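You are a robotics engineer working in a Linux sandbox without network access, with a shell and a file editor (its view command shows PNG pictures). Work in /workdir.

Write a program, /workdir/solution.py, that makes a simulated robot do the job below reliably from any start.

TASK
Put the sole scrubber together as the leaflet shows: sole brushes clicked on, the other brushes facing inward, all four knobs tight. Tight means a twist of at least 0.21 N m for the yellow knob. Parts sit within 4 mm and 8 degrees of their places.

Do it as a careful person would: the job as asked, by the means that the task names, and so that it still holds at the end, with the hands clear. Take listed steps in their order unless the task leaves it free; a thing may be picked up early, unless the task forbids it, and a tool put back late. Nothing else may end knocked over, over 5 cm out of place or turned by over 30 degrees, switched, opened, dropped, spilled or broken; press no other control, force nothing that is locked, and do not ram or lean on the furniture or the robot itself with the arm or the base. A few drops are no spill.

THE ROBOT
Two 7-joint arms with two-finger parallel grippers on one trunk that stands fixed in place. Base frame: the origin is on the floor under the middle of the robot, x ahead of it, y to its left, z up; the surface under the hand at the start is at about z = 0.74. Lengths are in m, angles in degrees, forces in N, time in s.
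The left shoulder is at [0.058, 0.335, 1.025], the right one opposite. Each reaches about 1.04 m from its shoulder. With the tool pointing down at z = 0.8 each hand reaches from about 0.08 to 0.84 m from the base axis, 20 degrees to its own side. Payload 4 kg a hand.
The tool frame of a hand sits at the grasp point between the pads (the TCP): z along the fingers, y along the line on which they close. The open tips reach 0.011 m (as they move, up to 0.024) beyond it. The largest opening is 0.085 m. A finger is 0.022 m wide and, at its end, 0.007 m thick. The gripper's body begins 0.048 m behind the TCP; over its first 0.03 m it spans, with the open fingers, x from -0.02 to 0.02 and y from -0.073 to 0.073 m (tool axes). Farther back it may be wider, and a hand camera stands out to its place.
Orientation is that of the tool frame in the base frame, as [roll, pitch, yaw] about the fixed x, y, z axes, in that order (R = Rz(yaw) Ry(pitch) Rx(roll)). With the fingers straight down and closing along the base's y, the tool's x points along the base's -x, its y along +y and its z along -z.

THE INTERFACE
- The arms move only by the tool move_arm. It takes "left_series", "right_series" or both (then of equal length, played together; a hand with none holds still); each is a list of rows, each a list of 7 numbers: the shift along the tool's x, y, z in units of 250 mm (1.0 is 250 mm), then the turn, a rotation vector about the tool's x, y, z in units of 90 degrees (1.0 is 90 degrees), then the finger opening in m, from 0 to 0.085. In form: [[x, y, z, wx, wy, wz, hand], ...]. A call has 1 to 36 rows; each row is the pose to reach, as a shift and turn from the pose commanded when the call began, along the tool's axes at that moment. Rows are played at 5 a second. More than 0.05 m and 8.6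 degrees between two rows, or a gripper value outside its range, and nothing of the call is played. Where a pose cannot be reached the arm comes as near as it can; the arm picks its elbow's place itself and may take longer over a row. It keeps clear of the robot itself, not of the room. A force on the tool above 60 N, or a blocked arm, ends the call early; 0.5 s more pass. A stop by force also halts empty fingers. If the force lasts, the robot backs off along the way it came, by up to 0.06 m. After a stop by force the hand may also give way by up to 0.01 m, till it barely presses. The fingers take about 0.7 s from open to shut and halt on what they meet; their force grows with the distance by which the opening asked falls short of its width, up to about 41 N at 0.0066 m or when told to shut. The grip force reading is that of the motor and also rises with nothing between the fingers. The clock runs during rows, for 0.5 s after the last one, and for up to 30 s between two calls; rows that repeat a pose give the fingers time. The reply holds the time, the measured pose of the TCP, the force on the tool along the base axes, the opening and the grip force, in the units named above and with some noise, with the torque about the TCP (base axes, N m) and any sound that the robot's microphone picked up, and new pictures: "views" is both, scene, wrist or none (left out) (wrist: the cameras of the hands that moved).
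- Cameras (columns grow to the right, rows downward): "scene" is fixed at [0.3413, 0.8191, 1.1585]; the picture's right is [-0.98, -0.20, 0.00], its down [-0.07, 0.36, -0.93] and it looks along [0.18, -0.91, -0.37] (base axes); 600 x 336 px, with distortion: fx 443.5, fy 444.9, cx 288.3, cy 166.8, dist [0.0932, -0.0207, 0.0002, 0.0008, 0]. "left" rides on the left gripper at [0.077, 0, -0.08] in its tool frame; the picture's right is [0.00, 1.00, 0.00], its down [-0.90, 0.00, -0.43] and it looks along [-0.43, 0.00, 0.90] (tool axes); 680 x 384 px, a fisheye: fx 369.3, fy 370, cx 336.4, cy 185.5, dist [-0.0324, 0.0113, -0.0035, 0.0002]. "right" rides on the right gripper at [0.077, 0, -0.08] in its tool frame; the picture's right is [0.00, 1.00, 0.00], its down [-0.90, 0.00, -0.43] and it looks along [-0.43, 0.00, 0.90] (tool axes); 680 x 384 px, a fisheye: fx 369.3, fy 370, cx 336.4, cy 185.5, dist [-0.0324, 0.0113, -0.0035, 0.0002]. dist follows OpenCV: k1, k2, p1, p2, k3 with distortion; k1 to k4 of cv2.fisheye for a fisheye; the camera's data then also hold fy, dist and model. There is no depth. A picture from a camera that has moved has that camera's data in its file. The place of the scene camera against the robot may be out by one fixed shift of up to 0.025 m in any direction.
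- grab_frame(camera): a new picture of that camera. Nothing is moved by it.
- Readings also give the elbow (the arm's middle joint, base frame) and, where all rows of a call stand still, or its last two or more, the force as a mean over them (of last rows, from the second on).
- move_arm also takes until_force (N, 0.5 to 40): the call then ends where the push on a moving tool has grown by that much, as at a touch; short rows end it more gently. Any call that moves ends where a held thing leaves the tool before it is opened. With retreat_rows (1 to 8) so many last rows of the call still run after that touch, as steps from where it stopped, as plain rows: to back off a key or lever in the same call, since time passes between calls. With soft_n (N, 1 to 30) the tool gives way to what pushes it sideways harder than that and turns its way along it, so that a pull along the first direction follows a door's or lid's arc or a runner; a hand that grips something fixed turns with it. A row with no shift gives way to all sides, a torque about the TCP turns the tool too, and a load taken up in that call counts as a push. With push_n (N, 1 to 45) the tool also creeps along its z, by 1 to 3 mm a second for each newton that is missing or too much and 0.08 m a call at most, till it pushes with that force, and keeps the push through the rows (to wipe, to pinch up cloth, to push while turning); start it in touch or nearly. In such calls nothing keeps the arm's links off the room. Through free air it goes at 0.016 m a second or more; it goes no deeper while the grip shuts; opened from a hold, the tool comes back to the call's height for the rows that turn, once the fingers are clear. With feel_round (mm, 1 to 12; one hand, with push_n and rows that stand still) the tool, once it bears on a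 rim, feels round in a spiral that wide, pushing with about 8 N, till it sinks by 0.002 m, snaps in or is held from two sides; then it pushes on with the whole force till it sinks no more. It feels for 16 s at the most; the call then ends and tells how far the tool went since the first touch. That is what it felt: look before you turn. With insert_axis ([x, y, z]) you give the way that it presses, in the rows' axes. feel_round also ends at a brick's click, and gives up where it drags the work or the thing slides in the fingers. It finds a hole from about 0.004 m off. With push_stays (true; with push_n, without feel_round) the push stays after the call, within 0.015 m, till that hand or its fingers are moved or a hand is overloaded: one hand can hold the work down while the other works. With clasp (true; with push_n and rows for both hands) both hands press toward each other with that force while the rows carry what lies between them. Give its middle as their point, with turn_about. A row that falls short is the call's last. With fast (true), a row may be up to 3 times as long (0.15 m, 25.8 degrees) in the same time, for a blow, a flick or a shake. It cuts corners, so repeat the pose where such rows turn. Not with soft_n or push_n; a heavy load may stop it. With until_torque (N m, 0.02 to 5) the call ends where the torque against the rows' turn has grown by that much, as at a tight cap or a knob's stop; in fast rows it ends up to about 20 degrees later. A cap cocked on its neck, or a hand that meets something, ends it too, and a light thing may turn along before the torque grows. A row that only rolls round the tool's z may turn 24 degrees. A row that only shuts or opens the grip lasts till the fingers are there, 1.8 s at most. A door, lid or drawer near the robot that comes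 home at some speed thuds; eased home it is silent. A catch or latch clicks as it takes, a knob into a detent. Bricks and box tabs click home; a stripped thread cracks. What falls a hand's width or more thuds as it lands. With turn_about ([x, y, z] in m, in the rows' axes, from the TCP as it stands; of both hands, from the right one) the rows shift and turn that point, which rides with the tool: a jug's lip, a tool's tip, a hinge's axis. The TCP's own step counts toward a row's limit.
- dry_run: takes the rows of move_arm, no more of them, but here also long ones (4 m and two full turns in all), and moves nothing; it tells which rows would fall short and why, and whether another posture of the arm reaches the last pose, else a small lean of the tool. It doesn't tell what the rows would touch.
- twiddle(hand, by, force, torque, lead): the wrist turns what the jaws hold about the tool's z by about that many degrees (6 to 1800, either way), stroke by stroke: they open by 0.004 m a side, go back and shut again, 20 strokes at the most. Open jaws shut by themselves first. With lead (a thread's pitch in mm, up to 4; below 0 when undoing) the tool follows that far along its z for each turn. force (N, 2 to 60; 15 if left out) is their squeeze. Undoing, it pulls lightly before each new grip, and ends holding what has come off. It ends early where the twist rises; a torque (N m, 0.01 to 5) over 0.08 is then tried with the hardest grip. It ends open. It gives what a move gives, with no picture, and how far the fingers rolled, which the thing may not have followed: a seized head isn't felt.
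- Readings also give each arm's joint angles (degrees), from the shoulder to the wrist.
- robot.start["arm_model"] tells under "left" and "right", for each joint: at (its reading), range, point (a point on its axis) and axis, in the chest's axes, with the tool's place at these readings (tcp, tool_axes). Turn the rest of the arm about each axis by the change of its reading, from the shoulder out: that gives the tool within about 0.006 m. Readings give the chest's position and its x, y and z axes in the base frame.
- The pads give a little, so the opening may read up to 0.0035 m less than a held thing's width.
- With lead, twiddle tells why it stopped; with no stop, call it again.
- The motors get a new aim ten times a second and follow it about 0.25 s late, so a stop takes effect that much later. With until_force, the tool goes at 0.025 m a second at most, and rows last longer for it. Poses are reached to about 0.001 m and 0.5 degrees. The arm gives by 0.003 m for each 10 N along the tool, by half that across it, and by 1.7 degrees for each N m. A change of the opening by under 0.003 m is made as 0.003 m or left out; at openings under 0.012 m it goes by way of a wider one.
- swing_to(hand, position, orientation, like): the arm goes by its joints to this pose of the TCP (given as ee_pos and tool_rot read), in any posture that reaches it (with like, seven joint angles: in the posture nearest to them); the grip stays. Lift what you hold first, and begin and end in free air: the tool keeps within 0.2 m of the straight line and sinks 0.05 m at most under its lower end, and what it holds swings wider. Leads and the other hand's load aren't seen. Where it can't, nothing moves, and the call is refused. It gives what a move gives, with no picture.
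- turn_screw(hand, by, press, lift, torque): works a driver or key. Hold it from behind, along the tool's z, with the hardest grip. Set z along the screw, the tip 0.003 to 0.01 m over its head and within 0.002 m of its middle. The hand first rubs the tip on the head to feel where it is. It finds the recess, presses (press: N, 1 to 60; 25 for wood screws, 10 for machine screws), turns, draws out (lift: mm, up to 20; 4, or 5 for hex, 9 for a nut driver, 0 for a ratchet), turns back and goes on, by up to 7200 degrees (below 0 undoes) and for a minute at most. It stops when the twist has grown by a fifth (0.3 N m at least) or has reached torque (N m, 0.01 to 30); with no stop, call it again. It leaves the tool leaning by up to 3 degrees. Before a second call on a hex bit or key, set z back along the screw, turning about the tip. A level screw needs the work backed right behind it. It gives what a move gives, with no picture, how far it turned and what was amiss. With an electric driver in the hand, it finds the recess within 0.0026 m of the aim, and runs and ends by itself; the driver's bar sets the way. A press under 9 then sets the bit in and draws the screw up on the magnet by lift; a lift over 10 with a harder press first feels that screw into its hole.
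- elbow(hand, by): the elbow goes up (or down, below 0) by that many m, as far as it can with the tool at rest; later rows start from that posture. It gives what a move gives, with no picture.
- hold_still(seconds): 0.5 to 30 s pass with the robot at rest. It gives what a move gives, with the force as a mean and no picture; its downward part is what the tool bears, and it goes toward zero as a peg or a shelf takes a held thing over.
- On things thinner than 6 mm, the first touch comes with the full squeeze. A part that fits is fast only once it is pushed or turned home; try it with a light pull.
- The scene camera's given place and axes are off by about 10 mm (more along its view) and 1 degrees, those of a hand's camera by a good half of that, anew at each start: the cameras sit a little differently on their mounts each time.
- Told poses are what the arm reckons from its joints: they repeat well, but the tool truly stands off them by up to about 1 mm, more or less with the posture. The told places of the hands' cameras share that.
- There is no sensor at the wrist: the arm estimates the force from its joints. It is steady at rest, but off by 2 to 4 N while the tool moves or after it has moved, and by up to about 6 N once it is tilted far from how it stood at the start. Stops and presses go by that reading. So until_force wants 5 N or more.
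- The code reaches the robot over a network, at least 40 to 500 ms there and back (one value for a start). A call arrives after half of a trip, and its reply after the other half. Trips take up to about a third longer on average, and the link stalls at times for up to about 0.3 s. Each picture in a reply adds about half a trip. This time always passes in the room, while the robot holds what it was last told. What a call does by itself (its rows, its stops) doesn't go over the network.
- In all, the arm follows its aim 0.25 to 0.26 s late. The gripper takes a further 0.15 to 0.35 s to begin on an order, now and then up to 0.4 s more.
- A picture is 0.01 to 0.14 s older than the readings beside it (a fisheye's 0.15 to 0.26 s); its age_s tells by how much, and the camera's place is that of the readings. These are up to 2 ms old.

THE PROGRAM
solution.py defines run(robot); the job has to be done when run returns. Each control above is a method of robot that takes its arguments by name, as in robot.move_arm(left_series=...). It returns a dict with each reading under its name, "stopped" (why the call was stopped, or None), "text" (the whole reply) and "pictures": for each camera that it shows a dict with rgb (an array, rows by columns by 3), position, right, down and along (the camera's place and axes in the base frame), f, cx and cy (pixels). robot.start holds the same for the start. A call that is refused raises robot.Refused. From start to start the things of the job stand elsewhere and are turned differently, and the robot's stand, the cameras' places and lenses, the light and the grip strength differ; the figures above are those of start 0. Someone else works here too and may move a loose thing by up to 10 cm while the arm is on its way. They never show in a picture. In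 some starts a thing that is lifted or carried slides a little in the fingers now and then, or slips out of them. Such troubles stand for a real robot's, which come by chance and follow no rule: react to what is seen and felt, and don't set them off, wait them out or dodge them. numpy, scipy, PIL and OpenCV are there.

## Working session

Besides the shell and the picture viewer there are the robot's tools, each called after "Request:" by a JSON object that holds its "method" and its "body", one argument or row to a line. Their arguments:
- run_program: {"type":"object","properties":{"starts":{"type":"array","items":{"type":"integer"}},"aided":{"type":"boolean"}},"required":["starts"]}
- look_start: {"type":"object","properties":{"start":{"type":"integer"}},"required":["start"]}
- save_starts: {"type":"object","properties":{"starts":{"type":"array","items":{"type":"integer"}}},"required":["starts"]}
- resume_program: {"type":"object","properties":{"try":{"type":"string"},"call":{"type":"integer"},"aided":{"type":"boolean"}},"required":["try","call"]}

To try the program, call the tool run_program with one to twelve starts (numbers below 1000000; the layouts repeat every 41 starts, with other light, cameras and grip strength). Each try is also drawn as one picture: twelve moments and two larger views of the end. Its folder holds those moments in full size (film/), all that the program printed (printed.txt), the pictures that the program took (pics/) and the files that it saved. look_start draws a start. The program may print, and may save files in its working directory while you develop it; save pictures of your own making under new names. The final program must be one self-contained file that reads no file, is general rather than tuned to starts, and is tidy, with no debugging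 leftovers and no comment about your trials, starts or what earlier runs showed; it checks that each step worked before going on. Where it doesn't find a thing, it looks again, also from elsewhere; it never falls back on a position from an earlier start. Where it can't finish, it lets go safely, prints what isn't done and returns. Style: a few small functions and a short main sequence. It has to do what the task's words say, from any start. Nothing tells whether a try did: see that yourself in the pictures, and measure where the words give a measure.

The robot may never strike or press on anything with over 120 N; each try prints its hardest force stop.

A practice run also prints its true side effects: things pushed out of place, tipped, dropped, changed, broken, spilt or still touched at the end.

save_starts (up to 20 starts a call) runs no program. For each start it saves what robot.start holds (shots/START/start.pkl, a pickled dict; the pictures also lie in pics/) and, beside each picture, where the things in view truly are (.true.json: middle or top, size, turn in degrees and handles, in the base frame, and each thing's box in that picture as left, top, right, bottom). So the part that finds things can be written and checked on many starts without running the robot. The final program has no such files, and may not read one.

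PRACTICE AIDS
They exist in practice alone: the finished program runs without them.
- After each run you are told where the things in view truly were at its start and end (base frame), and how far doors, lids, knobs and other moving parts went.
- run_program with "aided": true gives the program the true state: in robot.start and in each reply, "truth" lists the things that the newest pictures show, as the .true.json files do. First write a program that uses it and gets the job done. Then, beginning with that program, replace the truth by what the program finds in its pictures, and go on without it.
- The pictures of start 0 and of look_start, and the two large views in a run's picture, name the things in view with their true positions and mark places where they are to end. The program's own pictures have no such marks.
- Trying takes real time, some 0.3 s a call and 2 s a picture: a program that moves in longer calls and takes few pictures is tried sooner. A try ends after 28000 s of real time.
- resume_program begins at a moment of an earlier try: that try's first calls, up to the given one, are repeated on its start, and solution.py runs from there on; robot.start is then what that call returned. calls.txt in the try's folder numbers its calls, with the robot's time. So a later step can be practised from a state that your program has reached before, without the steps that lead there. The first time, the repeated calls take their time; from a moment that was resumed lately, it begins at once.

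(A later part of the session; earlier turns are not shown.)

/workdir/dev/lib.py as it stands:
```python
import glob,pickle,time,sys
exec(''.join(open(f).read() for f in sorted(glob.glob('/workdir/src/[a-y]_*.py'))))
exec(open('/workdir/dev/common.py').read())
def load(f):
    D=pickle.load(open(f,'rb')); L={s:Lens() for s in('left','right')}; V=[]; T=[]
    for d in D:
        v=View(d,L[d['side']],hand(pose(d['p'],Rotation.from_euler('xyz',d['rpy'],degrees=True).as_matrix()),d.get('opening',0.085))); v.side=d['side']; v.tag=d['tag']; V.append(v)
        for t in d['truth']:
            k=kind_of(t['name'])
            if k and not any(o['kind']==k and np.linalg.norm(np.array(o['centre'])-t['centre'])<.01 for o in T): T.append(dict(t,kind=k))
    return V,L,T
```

```bash
cd /workdir && cat src/e_plan.py src/f_bench.py
```

```text
# ---------------------------------------------------------------- planning

Way = namedtuple('Way', 'cost arm grip frame')      # an arm has a grip on a part that is at a frame


def cheapest(choices):
    return min((choice for choice in choices if choice[0] < np.inf), key=lambda choice: choice[0], default=None)


def points_near(place, things):
    """Points on the things that a hand at that place could meet."""
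    points = np.vstack([np.zeros((0, 3))] + [thing.skin for thing in things])
    return points[norm(points - place, axis=1) < 0.2]


def crowding(gripper, points):
    """A cost that grows as the gripper nears the points, and is infinite where it meets them or the table."""
    room = min(gripper.distance(points), 0.02)
    return 0.008 / (room + 0.004) if room > 0.001 and gripper.corners[:, 2].min() > TABLE else np.inf


def ways(arms, part, grips, things):
    """The best way for each arm and grip to hold a part among the things, and to lift it clear."""
    points = points_near(part.middle, [thing for thing in things if thing is not part])
    rise = UP * (HOVER - part.corners[:, 2].min())
    for grip, arm in product(grips, arms):
        best = Way(np.inf, arm, grip, None)
        for twin in twins(part.kind, part.frame):
            tool = twin @ grip.frame
            cost = grip.cost + arm.strain(shifted(tool, rise))
            if cost < best.cost and arm.strain(tool) < np.inf:
                cost += crowding(hand(tool, grip.opening), points)
                best = cheapest([best, Way(cost, arm, grip, twin)]) or best
        if best.cost < np.inf:
            yield best


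def seat_ways(arms, seat, base, things, grips=None):
    """The ways to put a part into its seat; a knob has to be held from straight above."""
    grips = [grip for grip in grips or pinches(seat.kind) if seat.kind != KNOB or tilt(grip.frame) > 179]
    return ways(arms, Part(seat.kind, base.frame @ seat.frame), grips, things)


def pick_ways(arms, part, things):
    return ways(arms, part, grips_on(part), things)


def same_hand(picks, puts):
    """The cheapest pair of a pick and a put by one arm with one grip."""
    pairs = ((pick.cost + put.cost, pick, put) for pick, put in product(picks, puts)
             if pick.arm is put.arm and pick.grip is put.grip)
    return cheapest(pairs)


def meeting(giver, given, taker, taken):
    """The cost and the pose of a part in mid-air where one arm can take it from the other by these grips."""
    first, second = given[:3, 2], taken[:3, 2]
    across, below = unit(first - second), unit(first + second)
    choices = []
    for yaw, lean, x in product((0, 20, -20), (0, 20, 40), (0.5, 0.56)):
        turn = rot(UP, yaw) @ rot(Y, -lean) @ np.c_[-Y * giver.sign, -UP, X * giver.sign]
        frame = pose((x, 0, 0.99), turn @ np.c_[across, below, np.cross(across, below)].T)
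        cost = giver.strain(frame @ given) + taker.strain(frame @ taken) + taker.strain(backed(frame @ taken, 0.13))
        choices.append((cost, frame))
    return cheapest(choices) or (np.inf, None)


def two_hands(picks, puts):
    """The cheapest pair of a pick by one arm and a put by the other, with room for both hands on the part."""
    best = (np.inf,)
    for pick, put in sorted(product(picks, puts), key=lambda pair: pair[0].cost + pair[1].cost):
        given, taken, cost = pick.grip, put.grip, pick.cost + put.cost
        if pick.arm is not put.arm and cost < best[0] and given.frame[:3, 2] @ taken.frame[:3, 2] < 0.6:
            room = hand(taken.frame, taken.opening).distance(hand(given.frame, given.opening).skin)
            if room > 0.006:
                cost += 0.02 / room + meeting(pick.arm, given.frame, put.arm, taken.frame)[0]
                best = cheapest([best, (cost, pick, put)]) or best
    return cheapest([best])


def route(picks, puts):
    """The cheapest pick and put by one hand or, for a toe brush that is gripped across its back, by two."""
    return same_hand(picks, puts) or two_hands([pick for pick in picks if pick.grip.width == WIDEST], puts)


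def within_reach(arms, base):
    """Whether the arms can get at the seats that are hardest to reach, with the base at that pose."""
    return all(any(seat_ways(arms, seat, base, [])) for seat in reversed(LEAFLET) if seat.kind in (KNOB, TOE))


def base_shift(arms, base, fixtures):
    """The shortest shift of the base that brings all its seats within reach, with some to spare."""
    for shift in sorted((np.array([x, y, 0]) / 100 for x in range(-12, 0) for y in range(-6, 7)),
                        key=lambda shift: norm(shift * (1, 1.5, 1))):
        moved = Part(BASE, shifted(base.frame, shift))
        if all(moved.distance(thing.skin) > min(0.012, base.distance(thing.skin) - 0.001) for thing in fixtures):
            if within_reach(arms, Part(BASE, shifted(moved.frame, X * 0.008))):
                return shift
    raise Trouble('the base cannot be brought within reach')


# ---------------------------------------------------------------- the bench

# Where the left hand takes its pictures of the bench (x, y, z, yaw, pitch); the right hand mirrors it.
SURVEYS = [[(0.47, 0.25, 1.06, 0, 25), (0.66, 0.25, 1.06, 0, 25), (0.62, 0.04, 1.0, -90, 20), (0.56, 0, 1.02, 75, 10)],
           [(0.42, 0.08, 0.97, 0, 25), (0.44, 0.36, 0.97, 0, 25), (0.66, 0.38, 0.97, 0, 25), (0.64, 0.1, 0.97, 0, 25)]]


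class Bench:
    """The arms, and what is known of the things before them."""

    def __init__(self, robot):
        self.arms = [Arm(robot, 'left'), Arm(robot, 'right')]
        self.base = self.area = None      # area: the outline of the patch on which the parts lay
        self.holders, self.loose, self.filled = [], [], []

    @property
    def unfilled(self):
        return [seat for seat in LEAFLET if not any(seat is other for other in self.filled)]

    @property
    def things(self):
        return [self.base, *self.holders, *self.loose, *map(self.seated, self.filled)]

    def seated(self, seat):
        return Part(seat.kind, self.base.frame @ seat.frame)

    def other(self, arm):
        return self.arms[arm is self.arms[0]]

    def send(self, arm, tool):
        """Takes one arm high above a pose, with the other out of its way, and returns what it sees there."""
        self.other(arm).park()
        arm.travel(tool)
        return arm.look()

    def check(self, part, views, reaches=(14, 9, 5, 3), besides=()):
        """Fits a part to new views, in which it has to be about where it was thought to be."""
        fit([part], views, [*self.things, *besides], reaches)
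        require(part.match > 0.45, f'the {part.kind} is not where it was')


def locate_base(bench, views):
    rough = next(sightings(BASE, np.eye(3), views), None)
    require(rough, 'the base is not in sight')
    if bench.area is None:
        for arm in bench.arms:
            bench.base = calibrate(arm.lens, [view for view in views if view.lens is arm.lens], rough)
    else:
        quarters = [rough.frame @ pose(turn=rot(UP, turn)) for turn in (0, 90, 180, 270)]
        bench.base.frame = min(quarters, key=lambda frame: turn_between(frame, bench.base.frame))
        fit([bench.base], views, bench.things, (24, 14))
    bench.check(bench.base, views)


def locate_parts(bench, views):
    """Finds the parts that are still loose, and tells whether they are all there."""
    bench.loose = []
    for kind in (SIDE, TOE, KNOB, BLACK, CREAM, SLEEVE):
        bench.loose += find(kind, sum(seat.kind == kind for seat in bench.unfilled), views, bench.things)
    if not bench.holders:
        standing = [Part(HOLDER, shifted(part.frame, UP * (TABLE - part.frame[2, 3])))
                    for part in bench.loose if part.kind == TOE and tilt(part.frame) < 12]
        bench.holders = standing or find(HOLDER, 1, views, bench.things)
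    return len(bench.loose) == len(bench.unfilled)


def refine(bench, views):
    """Sharpens the lenses on the parts with clean edges, and then all poses."""
    crisp = [bench.base] + [part for part in bench.loose if part.kind in (KNOB, SLEEVE, SIDE)]
    for arm in bench.arms:
        fit(crisp, [view for view in views if view.lens is arm.lens], bench.things, (4, 3), arm.lens)
    fit([bench.base, *bench.loose], views, bench.things, (4, 3))


def study_toe_brush(bench, views):
    """A toe brush that lies on its bristles hides them from above, so it is looked at from both sides."""
    for toe in [part for part in bench.loose if part.kind == TOE and tilt(part.frame) > 12]:
        for arm in bench.arms:
            turns = [rot(UP, arm.sign * bearing) for bearing in (90, 70, 110, 50, 130)]
            tools = [pose(toe.middle + turn @ (0.24, 0, 0.2), turn @ down(0, -20)) for turn in turns]
            views = views + [bench.send(arm, tool) for tool in [tool for tool in tools if arm.strain(tool) < 0.7][:1]]
        bench.loose.remove(toe)
        bench.loose += find(TOE, 1, views, bench.things, toe.middle[:2] - 0.1, toe.middle[:2] + 0.1) or [toe]


def take_stock(bench):
    """Looks the bench over, a second time from elsewhere if a part is missing."""
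    views, bench.loose = [], []
    for arm in bench.arms:
        arm.spread(WIDEST)
    for stations in SURVEYS:
        views += [bench.send(arm, pose((x, y * arm.sign, z), down(yaw * arm.sign, pitch)))
                  for arm in bench.arms for x, y, z, yaw, pitch in stations]
        locate_base(bench, views)
        if locate_parts(bench, views):
            break
    refine(bench, views)
    study_toe_brush(bench, views)
    if bench.area is None:
        bench.area = cv2.convexHull(np.vstack([thing.corners[:, :2] for thing in bench.things]).astype(np.float32))
```

```bash
cd /workdir && cat src/g_job.py
```

```text
# ---------------------------------------------------------------- handling

def approach(bench, arm, part, grip, views, besides=()):
    """Brings the open fingers close before a grip on a part, correcting the part's pose by sight."""
    bench.check(part, views, besides=besides)
    arm.move(backed(part.frame @ grip.frame, 0.055))
    bench.check(part, [*views, arm.look()], (8, 5, 3), besides)
    arm.move(backed(part.frame @ grip.frame, 0.04))


def straddle(arm, toe, grip):
    """Gets the fingers over the toe brush's whole length: one pushes its foot while the other comes down past its head."""
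    def stage(push, lean, height):
        tool = turned(shifted(grip.frame, Y * 0.004), -X, lean, Y * (TOE_BACK - 0.005))
        return toe.frame @ shifted(tool, (0, height, push))

    arm.move(stage(-0.005, 10, 0.015))
    require(not arm.feel(stage(-0.005, 10, 0)), 'a finger landed on something by the toe brush')
    arm.move(stage(0.003, 10, 0), 0.002)
    arm.follow([stage(0.003 * (1 + share), 10 * (1 - share), 0) for share in np.linspace(0.05, 1, 20)], until_force=15)
    arm.feel(stage(0.006, 0, -0.004), 15)


def pick(bench, part, way):
    arm, grip, part.frame = way.arm, way.grip, way.frame
    arm.spread(grip.opening)
    approach(bench, arm, part, grip, [bench.send(arm, backed(part.frame @ grip.frame, 0.1))])
    if grip.width == WIDEST:
        straddle(arm, part, grip)
    else:
        arm.reach_for(part, grip)
    arm.grasp(part, grip)
    arm.rise()
    arm.check_hold()


def check_in_hand(bench, arm, view):
    """Notes it if the held part has slid or pivoted between the pads."""
    part, (x, y, z) = arm.part, arm.tool[:3, :3].T
    if part.kind != SLEEVE:
        seen = Part(part.kind, part.frame)
        seen.freedom = np.c_[np.r_[x, 0 * x], np.r_[z, 0 * z], np.r_[0 * y, y]][:, :3 if part.kind == TOE else 1]
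        fit([seen], [view], [thing for thing in bench.things if thing is not part], (40, 30, 20, 12, 7, 4, 3))
        if seen.match > 0.5 and (norm(seen.middle - part.middle) > 0.002 or turn_between(seen.frame, part.frame) > 3):
            part.frame, arm.hold = seen.frame, inv(arm.tool) @ seen.frame
        return seen


def hand_over(bench, giver, put):
    """Passes the held part to the other arm in mid-air."""
    taker, grip, part = put.arm, put.grip, giver.part
    frame = meeting(giver, inv(giver.hold), taker, grip.frame)[1]
    beside = shifted(backed(frame @ grip.frame, 0.13), Y * taker.sign * 0.1)
    check_in_hand(bench, giver, bench.send(giver, frame @ inv(giver.hold)))
    taker.fingers(grip.opening)
    taker.swing(beside)
    try:
        views = [taker.look()]
        bench.check(part, views, (20, 14, 9, 5, 3), [giver.gripper()])
        taker.move(backed(part.frame @ grip.frame, 0.11))
        approach(bench, taker, part, grip, [*views, taker.look()], [giver.gripper()])
        taker.reach_for(part, grip)
        taker.grasp(part, grip)
    except Trouble:
        taker.let_go()
        taker.move(backed(taker.tool, 0.05))
        taker.move(beside)
        raise
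    giver.let_go()
    giver.move(backed(giver.tool, 0.04), 0.005)
    giver.move(shifted(backed(giver.tool, 0.05), Y * giver.sign * 0.1))
    taker.check_hold()


def free_places(bench, kind, turn, things):
    """Parts of a kind on bare spots of the patch where the parts lay, those before the robot's middle first."""
    spots = sorted(plane(LOW, HIGH, 0.02, TABLE).reshape(-1, 3), key=lambda spot: norm(spot[:2] - (0.5, 0)))
    for spot in spots:
        points = points_near(spot, things)
        if norm(points[:, :2] - spot[:2], axis=1).min(initial=1) > 0.035:
            for yaw in range(0, PERIOD.get(kind, 360), 30):
                part = resting(kind, rot(UP, yaw) @ turn, spot)
                inside = all(cv2.pointPolygonTest(bench.area, corner[:2], True) > -0.01 for corner in part.corners)
                if inside and part.distance(points) > 0.022:
                    yield part


def set_aside(bench, arm, base):
    """Puts the held part down where it is handy and keeps clear of the whole scrubber, with its base at that pose."""
    part = arm.part
    things = [thing for thing in bench.things if thing is not part] + [base]
    finished = things + [Part(seat.kind, base.frame @ seat.frame) for seat in bench.unfilled]
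    seat = next(seat for seat in bench.unfilled if seat.kind == part.kind)
    puts = list(seat_ways(bench.arms, seat, base, [base]))
    for place in free_places(bench, part.kind, RESTS.get(part.kind, [np.eye(3)])[-1], finished):
        way = next(ways([arm], place, [arm.held_grip()], things), None)
        if way and route(list(pick_ways(bench.arms, place, finished)), puts):
            break
    else:
        raise Trouble(f'there is no room to put the {part.kind} down')
    goal = way.frame @ inv(arm.hold)
    arm.travel(goal)
    arm.move(arm.above(goal, HOVER))
    arm.move(shifted(goal, UP * 0.03))
    arm.feel(shifted(goal, -UP * 0.01))
    require(gap(arm.tool, goal) < 0.015, f'the {part.kind} came down on something')
    arm.let_go(0.012)
    part.frame = way.frame
    arm.rise()


def relocate(bench, part, base):
    way = cheapest(pick_ways(bench.arms, part, bench.things))
    require(way, f'the {part.kind} cannot be gripped where it is')
    pick(bench, part, way)
    set_aside(bench, way.arm, base)


def drag_base(bench, shift):
    """Draws the base over the table by the middle stud of its near end."""
    base, stud = bench.base, min(STUDS[::3], key=lambda stud: carry(bench.base.frame, (*stud, 0))[0])
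    frames = [pose((*np.array(stud) / 1000, 0.0395), down(yaw)) for yaw in (0, 90, 180, 270)]
    grips = [Grip(frame, 0.008, 0.03, 3 - 3 * abs((base.frame @ frame)[:3, 1] @ unit(shift))) for frame in frames]
    way = cheapest(ways(bench.arms, base, grips, [Part(BASE, base.frame), *bench.loose]))
    require(way, 'the base cannot be gripped')
    arm, grip = way.arm, way.grip
    arm.fingers(grip.opening)
    approach(bench, arm, base, grip, [bench.send(arm, base.frame @ grip.frame)])
    arm.reach_for(base, grip)
    arm.grasp(base, grip)
    start = arm.tool
    arm.feel(shifted(start, shift), 38)
    arm.feel(shifted(start, shift + unit(shift) * 0.004), 38)
    arm.let_go(0.02)
    arm.rise()
    bench.check(base, [arm.look()], (30, 20, 12, 7, 4, 3))


def bring_base_near(bench):
    """The knobs can only be turned from straight above, so a base that stands too far off is drawn nearer."""
    for _ in range(3):
        if within_reach(bench.arms, bench.base):
            return
        shift = base_shift(bench.arms, bench.base, bench.holders)
        goal = Part(BASE, shifted(bench.base.frame, shift * (1 + 0.008 / norm(shift))))
        for part in sorted(bench.loose, key=lambda part: part.middle[0]):
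            if goal.distance(part.skin) < min(0.012, bench.base.distance(part.skin) - 0.002):
                relocate(bench, part, goal)
        drag_base(bench, shift)
    require(within_reach(bench.arms, bench.base), 'the base is still out of reach')


# ---------------------------------------------------------------- assembling

def insert(arm, kind, goal):
    """Lowers the held part into its seat, feeling round wherever it catches; tells whether it got there."""
    def home():
        if kind in (CREAM, BLACK):
            return 'snap' in arm.heard
        return arm.tool[2, 3] - goal[2, 3] < (0.009 if kind == KNOB else 0.012)

    arm.heard = ''
    for _ in range(3):
        arm.feel(shifted(arm.tool, UP * (goal[2, 3] - 0.006 - arm.tool[2, 3])))
        if home() or not arm.press(30 if kind in (CREAM, BLACK) else 8, feel_round=5) or home():
            break
    return home()


def tighten(arm):
    """Runs the held knob down its thread till the twist is well over what counts as tight."""
    start, arm.part = arm.tool, None
    for _ in range(3):
        stopped = arm.call('twiddle', hand=arm.side, by=1440, force=15, torque=0.45, lead=1.25)
        arm.opening = arm.width
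        if 'torque asked for' in (stopped or ''):
            return require(start[2, 3] - arm.tool[2, 3] > 0.003, 'a knob is stuck near the top of its thread')
    raise Trouble('a knob does not get tight')


def mount(bench, seat, way):
    """Takes the held part to its seat, lines it up by sight and puts it in."""
    arm, part, place = way.arm, way.arm.part, inv(bench.base.frame) @ way.frame

    def goal(height=0.0):
        return shifted(bench.base.frame @ place @ inv(arm.hold), UP * height)

    overview = bench.send(arm, goal())
    bench.check(bench.base, [overview])
    arm.move(arm.above(goal(), HOVER))
    for _ in range(3):
        arm.move(goal(seat.slide + 0.014))
        arm.check_hold()
        view = arm.look()
        check_in_hand(bench, arm, view)
        bench.check(bench.base, [overview, view], (8, 5, 3))
        arm.move(goal(seat.slide + 0.01))
        if insert(arm, seat.kind, goal()):
            break
    else:
        raise Trouble(f'the {seat.kind} does not go into its place')
    if seat.kind == KNOB:
        tighten(arm)
    else:
        arm.let_go()
    bench.loose.remove(part)
    bench.filled.append(seat)
    arm.rise()


def choose(bench):
    """The next seat of the leaflet, and the part and the way to pick it that suit it best."""
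    kind, things = bench.unfilled[0].kind, bench.things
    picks = {part: list(pick_ways(bench.arms, part, things)) for part in bench.loose if part.kind == kind}
    require(picks, f'a {kind} is not in sight')
    choices = []
    for seat in (seat for seat in bench.unfilled if seat.kind == kind):
        puts = list(seat_ways(bench.arms, seat, bench.base, things))
        for part, found in picks.items():
            best = route(found, puts) or cheapest((20 + way.cost, way) for way in found if puts)
            choices += [(best[0], seat, part, best[1])] if best else []
    require(choices, f'no {kind} can be gripped where it is')
    return cheapest(choices)[1:]


def fill_next_seat(bench):
    seat, part, way = choose(bench)
    things, filled = bench.things, bench.seated(seat)
    for other in bench.loose:
        if other is not part and filled.distance(other.middle) < 0.2:
            if not any(pick_ways(bench.arms, other, things + [filled])) and any(pick_ways(bench.arms, other, things)):
                return relocate(bench, other, bench.base)
    pick(bench, part, way)
    arm, things = way.arm, [thing for thing in things if thing is not part]
    put = None if way.grip.makeshift else next(seat_ways([arm], seat, bench.base, things, [arm.held_grip()]), None)
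    if not put and part.kind == TOE:
        passing = two_hands([way], seat_ways([bench.other(arm)], seat, bench.base, things))
        if passing:
            put = passing[2]
            hand_over(bench, arm, put)
    if put:
        mount(bench, seat, put)
    else:
        set_aside(bench, arm, bench.base)


def free_hands(bench):
    """Puts down whatever is held, and takes the hands up."""
    for arm in bench.arms:
        try:
            arm.check_hold()
            if arm.part and arm.part is not bench.base:
                set_aside(bench, arm, bench.base)
        except Trouble as trouble:
            print(trouble)
        if arm.part or arm.opening < arm.width - 0.003:
            arm.let_go(0.012)
        arm.rise()


def run(robot):
    bench = Bench(robot)
    for _ in range(ATTEMPTS):
        try:
            free_hands(bench)
            take_stock(bench)
            bring_base_near(bench)
            while bench.unfilled:
                fill_next_seat(bench)
            break
        except Trouble as trouble:
            print(trouble)
    free_hands(bench)
    for arm in bench.arms:
        arm.park()
    print('Not done: ' + ', '.join(seat.kind for seat in bench.unfilled) if bench.unfilled else 'The scrubber is together.')
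```

```bash
cd /workdir && cat dev/debug.py dev/common.py dev/sum.sh dev/pic.py; ls runs | tail -20; ls; ls dev; du -sh runs data shots
```

```text
# ---- dev only
import pickle, time, traceback
LOG=[None]; TRUTH=[[]]; NOW=[0]; STOP=[None]; QUICK=[False]; PICS=[]; B=[None]
def log(*a):
    if LOG[0] is None: LOG[0]=open('log.txt','w')
    print('%6.0f'%NOW[0],*a,file=LOG[0],flush=True)
class Spy:
    def __init__(s,r): s.r=r; s.start=r.start; s.Refused=r.Refused; s.n=0
    def __getattr__(s,name):
        def f(**k):
            s.n+=1
            r=getattr(s.r,name)(**k)
            if r.get('truth'): TRUTH[0]=r['truth']
            NOW[0]=r.get('time_s',NOW[0])
            if name!='grab_frame':
                side=k.get('hand') or ('left' if 'left_series' in k else 'right')
                extra=[l[:160] for l in r['text'].split('\n') if not l.startswith(('stop','time_s','left_','right_','chest','left joints','right joints'))]
                opts={a:b for a,b in k.items() if a in('until_force','push_n','feel_round','by')}
                log('   #%d'%s.n,name[:5],side[0],opts or '',np.round(r[side+'_ee_pos'],4).tolist(),[round(a) for a in r[side+'_tool_rot']],'w',r[side+'_grip_width'],'F',[round(a) for a in r[side+'_contact_force']],(r['stopped'] or '')[:110],extra or '')
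            else:
                PICS.append(dict(r['pictures'][k['camera']],side=k['camera'],truth=r.get('truth'),n=s.n))
                log('   #%d look %s pic%d'%(s.n,k['camera'][0],len(PICS)-1))
            return r
        return f
def wrap(name,after=None):
    g=globals()[name]
    def f(*a,**k):
        log(name,*[getattr(x,'kind',None) or getattr(x,'side','') for x in a if hasattr(x,'kind') or hasattr(x,'side')])
        r=g(*a,**k)
        if after: after(*a)
        if STOP[0] and STOP[0](name,B[0]): raise KeyboardInterrupt
        return r
    globals()[name]=f
def alltruth():
    T=[]
    for p in PICS[::-1][:8]:
        for t in p['truth'] or []:
            if kind_of(t['name']) and not any(o['name']==t['name'] and np.linalg.norm(np.array(o['centre'])-t['centre'])<.012 for o in T): T.append(t)
    return T
wrap('take_stock',lambda b:log('STOCK',*['\n        %s %s %s'%(p.kind,p.middle.round(3),err(p,alltruth())) for p in [b.base]+b.holders+b.loose],*['\n        ODD %s %s yaw %s tilt %s'%(t['name'],t['centre'],t['yaw'],t['tilt']) for t in alltruth() if t['tilt']>8]))
_cih=check_in_hand
def check_in_hand(b,arm,v):
    h=arm.hold; n=err(arm.part,TRUTH[0]); seen=_cih(b,arm,v)
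    log('INHAND before',n,'| seen',seen and err(seen,TRUTH[0]),seen and round(turn_between(seen.frame,arm.tool@h),1),'TAKEN' if arm.hold is not h else '')
for n in 'pick straddle hand_over set_aside relocate drag_base insert mount fill_next_seat free_hands'.split(): wrap(n)
_tighten=tighten
def tighten(arm):
    if not QUICK[0]: return _tighten(arm)
    arm.part=None; arm.call('twiddle',hand=arm.side,by=120,force=15,torque=.45,lead=1.25); arm.opening=arm.width
_check=Bench.check
def check(s,part,views,*a,**k):
    before=part.frame.copy()
    try: _check(s,part,views,*a,**k)
    finally: log('CHECK',part.kind,'moved %.1f'%(gap(before,part.frame)*1000),err(part,TRUTH[0]))
Bench.check=check
_look=Arm.look
def look(s):
    v=_look(s); PICS[-1].update(tool=s.tool,width=s.width,offset=s.lens.offset.copy(),white=s.lens.white,things=[(p.kind,p.frame.copy()) for p in B[0].things] if B[0].base else []); return v
Arm.look=look
_init=Bench.__init__
def init(s,r): _init(s,r); B[0]=s
Bench.__init__=init
_T=Trouble.__init__
def tinit(s,m):
    _T(s,m); log('TROUBLE',m)
Trouble.__init__=tinit
SKIP=[False]
_choose=choose
def choose(b):
    while SKIP[0] and len(b.unfilled)>1 and not any(p.kind==b.unfilled[0].kind for p in b.loose):
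        log('SKIP',b.unfilled[0].kind); b.filled.append(b.unfilled[0])
    r=_choose(b); log('CHOSE',r[0].kind,r[1].middle.round(3),r[2].arm.side,'pitch %.0f cost %.1f'%(180-tilt(r[2].grip.frame),r[2].cost),'makeshift' if r[2].grip.makeshift else ''); return r
_run=run
def run(robot):
    np.set_printoptions(precision=4,suppress=True,linewidth=200)
    try: _run(Spy(robot))
    except KeyboardInterrupt: print('dev stop')
    except Exception: log(traceback.format_exc()); print(traceback.format_exc()[-400:])
    finally:
        for p in PICS: p['rgb']=cv2.imencode('.png',p['rgb'])[1] if False else None
        pickle.dump(PICS,open('pics.pkl','wb'))
np.set_printoptions(precision=4,suppress=True,linewidth=200)
def kind_of(name):
    for k in MODELS:
        if k in name and 'leaflet' not in name: return k
LOCAL={BASE:(0,0,.052),CREAM:(0,0,.018),BLACK:(0,0,.018),TOE:(0,-.010,.0425),SLEEVE:(0,0,.0195),SIDE:(0,0,.02),KNOB:(0,0,.01),HOLDER:(0,0,.013)}
def heading(v): return np.degrees(np.arctan2(v[1],v[0]))
def true_part(t):
    R=rot(UP,t['yaw']+30*(t['kind']==KNOB))@rot(X,t['tilt'] if t['kind']==TOE else 0)
    return Part(t['kind'],pose(np.array(t['centre'])-R@LOCAL[t['kind']],R))
def error(p,T):
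    c=carry(p.frame,LOCAL[p.kind]); S=[t for t in T if kind_of(t['name'])==p.kind]
    if not S: return np.full(3,np.nan),np.nan,np.nan
    t=min(S,key=lambda t:np.linalg.norm(t['centre']-c)); per=PERIOD.get(p.kind,360)
    dy=(heading(p.frame[:3,0])-t['yaw']-30*(p.kind==KNOB)+per/2)%per-per/2
    return (c-t['centre'])*1000, (0 if p.kind==SLEEVE else dy), tilt(p.frame)-t['tilt']
def err(p,T):
    e,y,t=error(p,T); return '%.1f,%.1f,%.1f y%.0f t%.0f m%.2f/%d'%(*e,y,t,p.match,p.shown)
def overlay(v,parts,z=3,reach=4):
    im=cv2.resize(v.picture['rgb'][...,::-1],None,fx=z,fy=z,interpolation=cv2.INTER_CUBIC)
    m=cv2.resize(v.free,None,fx=z,fy=z)<.5; im[m]=im[m]//2+40
    for p in parts:
        P,N,M=edge_misses(v,p,parts,reach); U=v.pixels(P)
        for u,n,m in zip(U,N,M):
            cv2.circle(im,tuple(np.round((u+.5)*z-.5).astype(int)),1,(0,255,0) if abs(m)<2 else (0,0,255),-1)
    return im
#!/bin/bash
# sum.sh RUNPREFIX : short story of each try
for d in /workdir/runs/$1*; do echo "== $(basename $d)"; grep -E "TROUBLE|ODD|SKIP|Error|^ *[0-9]+ (relocate|drag_base|hand_over|set_aside)|thud|TAKEN" $d/log.txt | grep -v "^   *[0-9]* *#.*xxx" | sed 's/; the commanded pose.*measured one//' | cut -c1-${2:-150}; done
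# pic.py RUN idx... : overlays of the believed things on the program's pictures -> dev/a.png
exec(open('/workdir/dev/lib.py').read())
def loadrun(run):
    d=glob.glob(f'/workdir/runs/{run}*')[0]; P=pickle.load(open(d+'/pics.pkl','rb'))
    fs=[f for f in sorted(glob.glob(d+'/pics/*.png'),key=lambda f:int(f.split('/')[-1].split('_')[0])) if not f.split('/')[-1].startswith('000')]
    for p,f in zip(P,fs): p['file']=f
    return P
def view_of(p,lens=None):
    p['rgb']=cv2.imread(p['file'])[...,::-1].copy()
    if lens is None: lens=Lens(); lens.offset=p['offset']; lens.white=p['white']
    return View(p,lens,hand(p['tool'],p['width']))
def things_of(p): return [Part(k,f.copy()) for k,f in p['things']]
def truths_of(p): return [true_part(dict(t,kind=kind_of(t['name']))) for t in p['truth'] or [] if kind_of(t['name'])]
if __name__=='__main__' and sys.argv[0].endswith('pic.py'):
    P=loadrun(sys.argv[1]); ims=[]; raw='-r' in sys.argv; idx=[int(a) for a in sys.argv[2:] if a[0]!='-']
    for i in idx:
        v=view_of(P[i]); z=2 if len(idx)==1 else 1
        im=overlay(v,[] if raw else things_of(P[i]),z).copy(); cv2.putText(im,str(i),(5,16),0,0.5,(0,0,255),1); ims.append(im)
    c=1 if len(ims)==1 else 2
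    while len(ims)%c: ims.append(ims[0]*0)
    cv2.imwrite('/workdir/dev/a.png',np.vstack([np.hstack(ims[i:i+c]) for i in range(0,len(ims),c)]))
019_start5
019_start57
019_start7
019_start9
020_start0
021_start0
021_start21
022_start0
023_start0
023_start21
024_start1
024_start10
024_start11
024_start13
024_start14
024_start24
024_start29
024_start3
024_start5
024_start9
__pycache__
data
dev
make.sh
pics
runs
shots
solution.py
src
start0
a.png
arm.py
b.png
ba.py
ba2.py
base.py
c.png
cam.py
collect.py
common.py
debug.py
lib.py
mont.py
obs.pkl
off_r0.npy
ov.py
pic.py
plan_sheet.py
s_l0.png
s_r0.png
s_r1.png
s_s0.png
sheet.py
sum.sh
t1.py
t10.py
t11.py
t12.py
t2.py
t3.py
t4.py
t5.py
t6.py
t7.py
t8.py
t9.py
truth.py
zoom.py
897M	runs
133M	data
93M	shots
```

View /workdir/start0/pics/000_left.png

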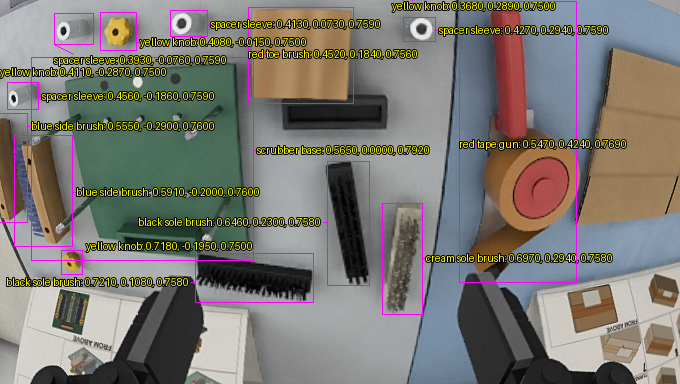

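View /workdir/start0/pics/000_scene.png

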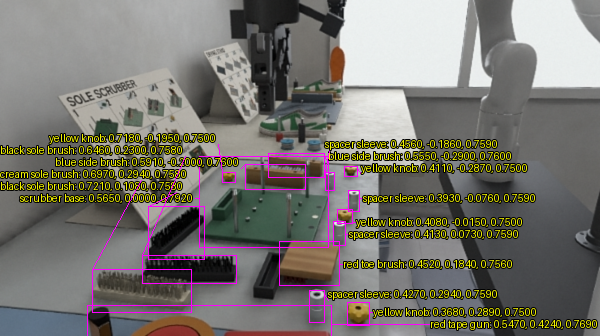

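```bash
cd /workdir && for d in runs/02*; do echo "== $d"; grep -n -B3 -A1 -E "left the tool|thud" $d/log.txt | cut -c1-200; done | head -150
```

```text
== runs/020_start0
== runs/021_start0
== runs/021_start21
== runs/022_start0
== runs/023_start0
291-   423    #198 move_ l  [0.4256, 0.2945, 0.9025] [180, 0, 0] w 0.0208 F [-3, 0, -1]  
292-   425    #199 move_ l  [0.4259, 0.2951, 0.9752] [180, 0, 0] w 0.0208 F [-2, 2, -1]  
293-   425 mount sleeve
294:   429    #200 swing l  [0.6047, 0.1039, 0.9765] [-180, 0, -88] w 0.0072 F [-3, 0, 2] stopped (left hand): the held thing left the tool; the commanded pose is now the measured one ['heard: thud']
295:   429 TROUBLE the swing of the left arm was stopped: stopped (left hand): the held thing left the tool; the commanded pose is now the measured one
296-   429 free_hands
== runs/023_start21
== runs/024_start1
128-   199    #83 move_ l  [0.6575, 0.1979, 0.8058] [-180, 0, 1] w 0.0376 F [0, 1, 1]  
129-   202    #84 move_ l {'until_force': 6} [0.6581, 0.198, 0.7661] [180, 0, 1] w 0.0376 F [0, 0, 0]  
130-   203    #85 move_ l  [0.6582, 0.1981, 0.7664] [180, 0, 1] w 0.028 F [-1, 1, 0]  
131:   205    #86 move_ l  [0.6588, 0.1986, 0.8844] [180, 0, 1] w 0.0164 F [-1, 0, -1] stopped in row 6 (left hand): the held thing left the tool; the commanded pose is now the measured one 
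132:   205 TROUBLE the left arm was stopped: stopped in row 6 (left hand): the held thing left the tool; the commanded pose is now the measured one
133-   205 free_hands
== runs/024_start10
63-   121 free_hands
64-   121 set_aside left base
65-   121 TROUBLE there is no room to put the knob down
66:   146    #36 move_ l  [0.5211, 0.0022, 0.9589] [-180, 0, 8] w 0.0408 F [0, -1, -1]  ['heard: thud']
67-   146 take_stock
--
129-   252 free_hands
130-   252 set_aside left base
131-   252 TROUBLE there is no room to put the knob down
132:   283    #72 move_ l  [0.5344, 0.0474, 0.9588] [-180, 0, -98] w 0.0408 F [1, -1, -1]  ['heard: thud']
133-   283 take_stock
--
218-   427 free_hands
219-   427 set_aside right base
220-   427 TROUBLE there is no room to put the knob down
221:   459    #126 move_ r  [0.5515, -0.0351, 0.9596] [180, 0, -13] w 0.0408 F [1, 1, 0]  ['heard: thud']
222-   459 take_stock
--
285-   564 free_hands
286-   564 set_aside right base
287-   564 TROUBLE there is no room to put the knob down
288:   595    #163 move_ r  [0.5501, -0.0345, 0.9597] [-180, 0, -2] w 0.0408 F [1, 1, -1]  ['heard: thud']
289-   599    #164 swing r  [0.3597, -0.5002, 1.1003] [-180, 0, -30] w 0.0408 F [0, 0, 1]  
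== runs/024_start11
161-   260 free_hands
162-   260 set_aside left base
163-   260 TROUBLE there is no room to put the black sole brush down
164:   270    #106 move_ l  [0.7143, 0.1511, 0.9568] [180, 0, -2] w 0.0403 F [1, 0, 1]  ['heard: thud']
165-   270 take_stock
--
214-   354    #133 move_ l  [0.7146, 0.15, 0.8068] [180, 0, -5] w 0.0384 F [2, 2, -1]  
215-   358    #134 move_ l {'until_force': 6} [0.7144, 0.151, 0.766] [180, 0, -6] w 0.0384 F [0, -1, 2]  
216-   359    #135 move_ l  [0.7142, 0.1512, 0.7662] [180, 0, -6] w 0.0281 F [-3, -2, 3]  
217:   360    #136 move_ l  [0.7141, 0.1509, 0.8623] [180, 0, -6] w 0.0156 F [0, -1, 1] stopped in row 5 (left hand): the held thing left the tool; the commanded pose is now the measured one 
218:   360 TROUBLE the left arm was stopped: stopped in row 5 (left hand): the held thing left the tool; the commanded pose is now the measured one
219-   360 free_hands
== runs/024_start13
== runs/024_start14
200-   361    #133 move_ l  [0.622, 0.0171, 0.9591] [-180, -11, 4] w 0.0281 F [-1, 0, -2]  
201-   364    #134 swing l  [0.7373, 0.3202, 0.9576] [180, -10, 0] w 0.0281 F [0, -1, -2]  
202-   365    #135 move_ l  [0.7379, 0.3206, 0.8849] [-180, -10, 0] w 0.0281 F [1, -2, -1]  
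203:   367    #136 move_ l  [0.7374, 0.3194, 0.8076] [180, -10, 0] w 0.0156 F [1, -2, 0] stopped in row 4 (left hand): the held thing left the tool; the commanded pose is now the measured one 
204:   367 TROUBLE the left arm was stopped: stopped in row 4 (left hand): the held thing left the tool; the commanded pose is now the measured one
205-   368    #137 move_ l  [0.7374, 0.3194, 0.8076] [180, -10, 0] w 0.0276 F [1, -1, 0]  
--
638-   962    #426 move_ l  [0.6662, 0.1632, 0.8824] [180, 0, 4] w 0.0283 F [0, 0, 2]  
639-   962 insert left
640-   964    #427 move_ l {'until_force': 6} [0.6657, 0.1613, 0.8669] [180, 0, 3] w 0.0283 F [1, -3, -2] stopped in row 6 (left hand): the force on the tool changed by as much as was asked; the comma
641:   971    #428 twidd l {'by': 120} [0.6684, 0.1667, 0.873] [180, 0, -116] w 0.0425 F [0, -1, -2]  ['heard: thud', 'fingers rolled: 120.0', 'strokes: 2']
642-   972    #429 move_ l  [0.6682, 0.1666, 0.8787] [180, 0, -116] w 0.0425 F [0, -1, -2]  
== runs/024_start24
224-   393    #146 move_ r  [0.6281, -0.3431, 0.8252] [180, 0, 0] w 0.0303 F [2, 0, 0]  
225-   396    #147 move_ r {'until_force': 6} [0.6279, -0.3434, 0.7843] [-180, 0, 0] w 0.0303 F [1, 0, 0]  
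226-   398    #148 move_ r  [0.6279, -0.3434, 0.7845] [-180, 0, 0] w 0.0201 F [2, 1, 1]  
227:   399    #149 move_ r  [0.6273, -0.3431, 0.8791] [-180, 0, 0] w 0.0088 F [0, 1, 0] stopped in row 5 (right hand): the held thing left the tool; the commanded pose is now the measured one 
228:   399 TROUBLE the right arm was stopped: stopped in row 5 (right hand): the held thing left the tool; the commanded pose is now the measured one
229-   399 free_hands
--
428-   698    #276 move_ r  [0.7575, -0.2796, 0.8144] [180, -10, 13] w 0.0592 F [0, 0, -1]  
429-   702    #277 move_ r {'until_force': 6} [0.7642, -0.278, 0.7733] [-180, -10, 12] w 0.0592 F [2, 0, 1]  
430-   703    #278 move_ r  [0.7642, -0.2781, 0.7738] [-180, -10, 12] w 0.05 F [2, 0, 1]  
431:   705    #279 move_ r  [0.7639, -0.2787, 0.8906] [-180, -10, 12] w 0.0381 F [0, 0, -1] stopped in row 6 (right hand): the held thing left the tool; the commanded pose is now the measured one 
432:   705 TROUBLE the right arm was stopped: stopped in row 6 (right hand): the held thing left the tool; the commanded pose is now the measured one
433-   705 free_hands
== runs/024_start29
== runs/024_start3
== runs/024_start5
== runs/024_start9grep: runs/022_start0/log.txt: No such file or directory
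```

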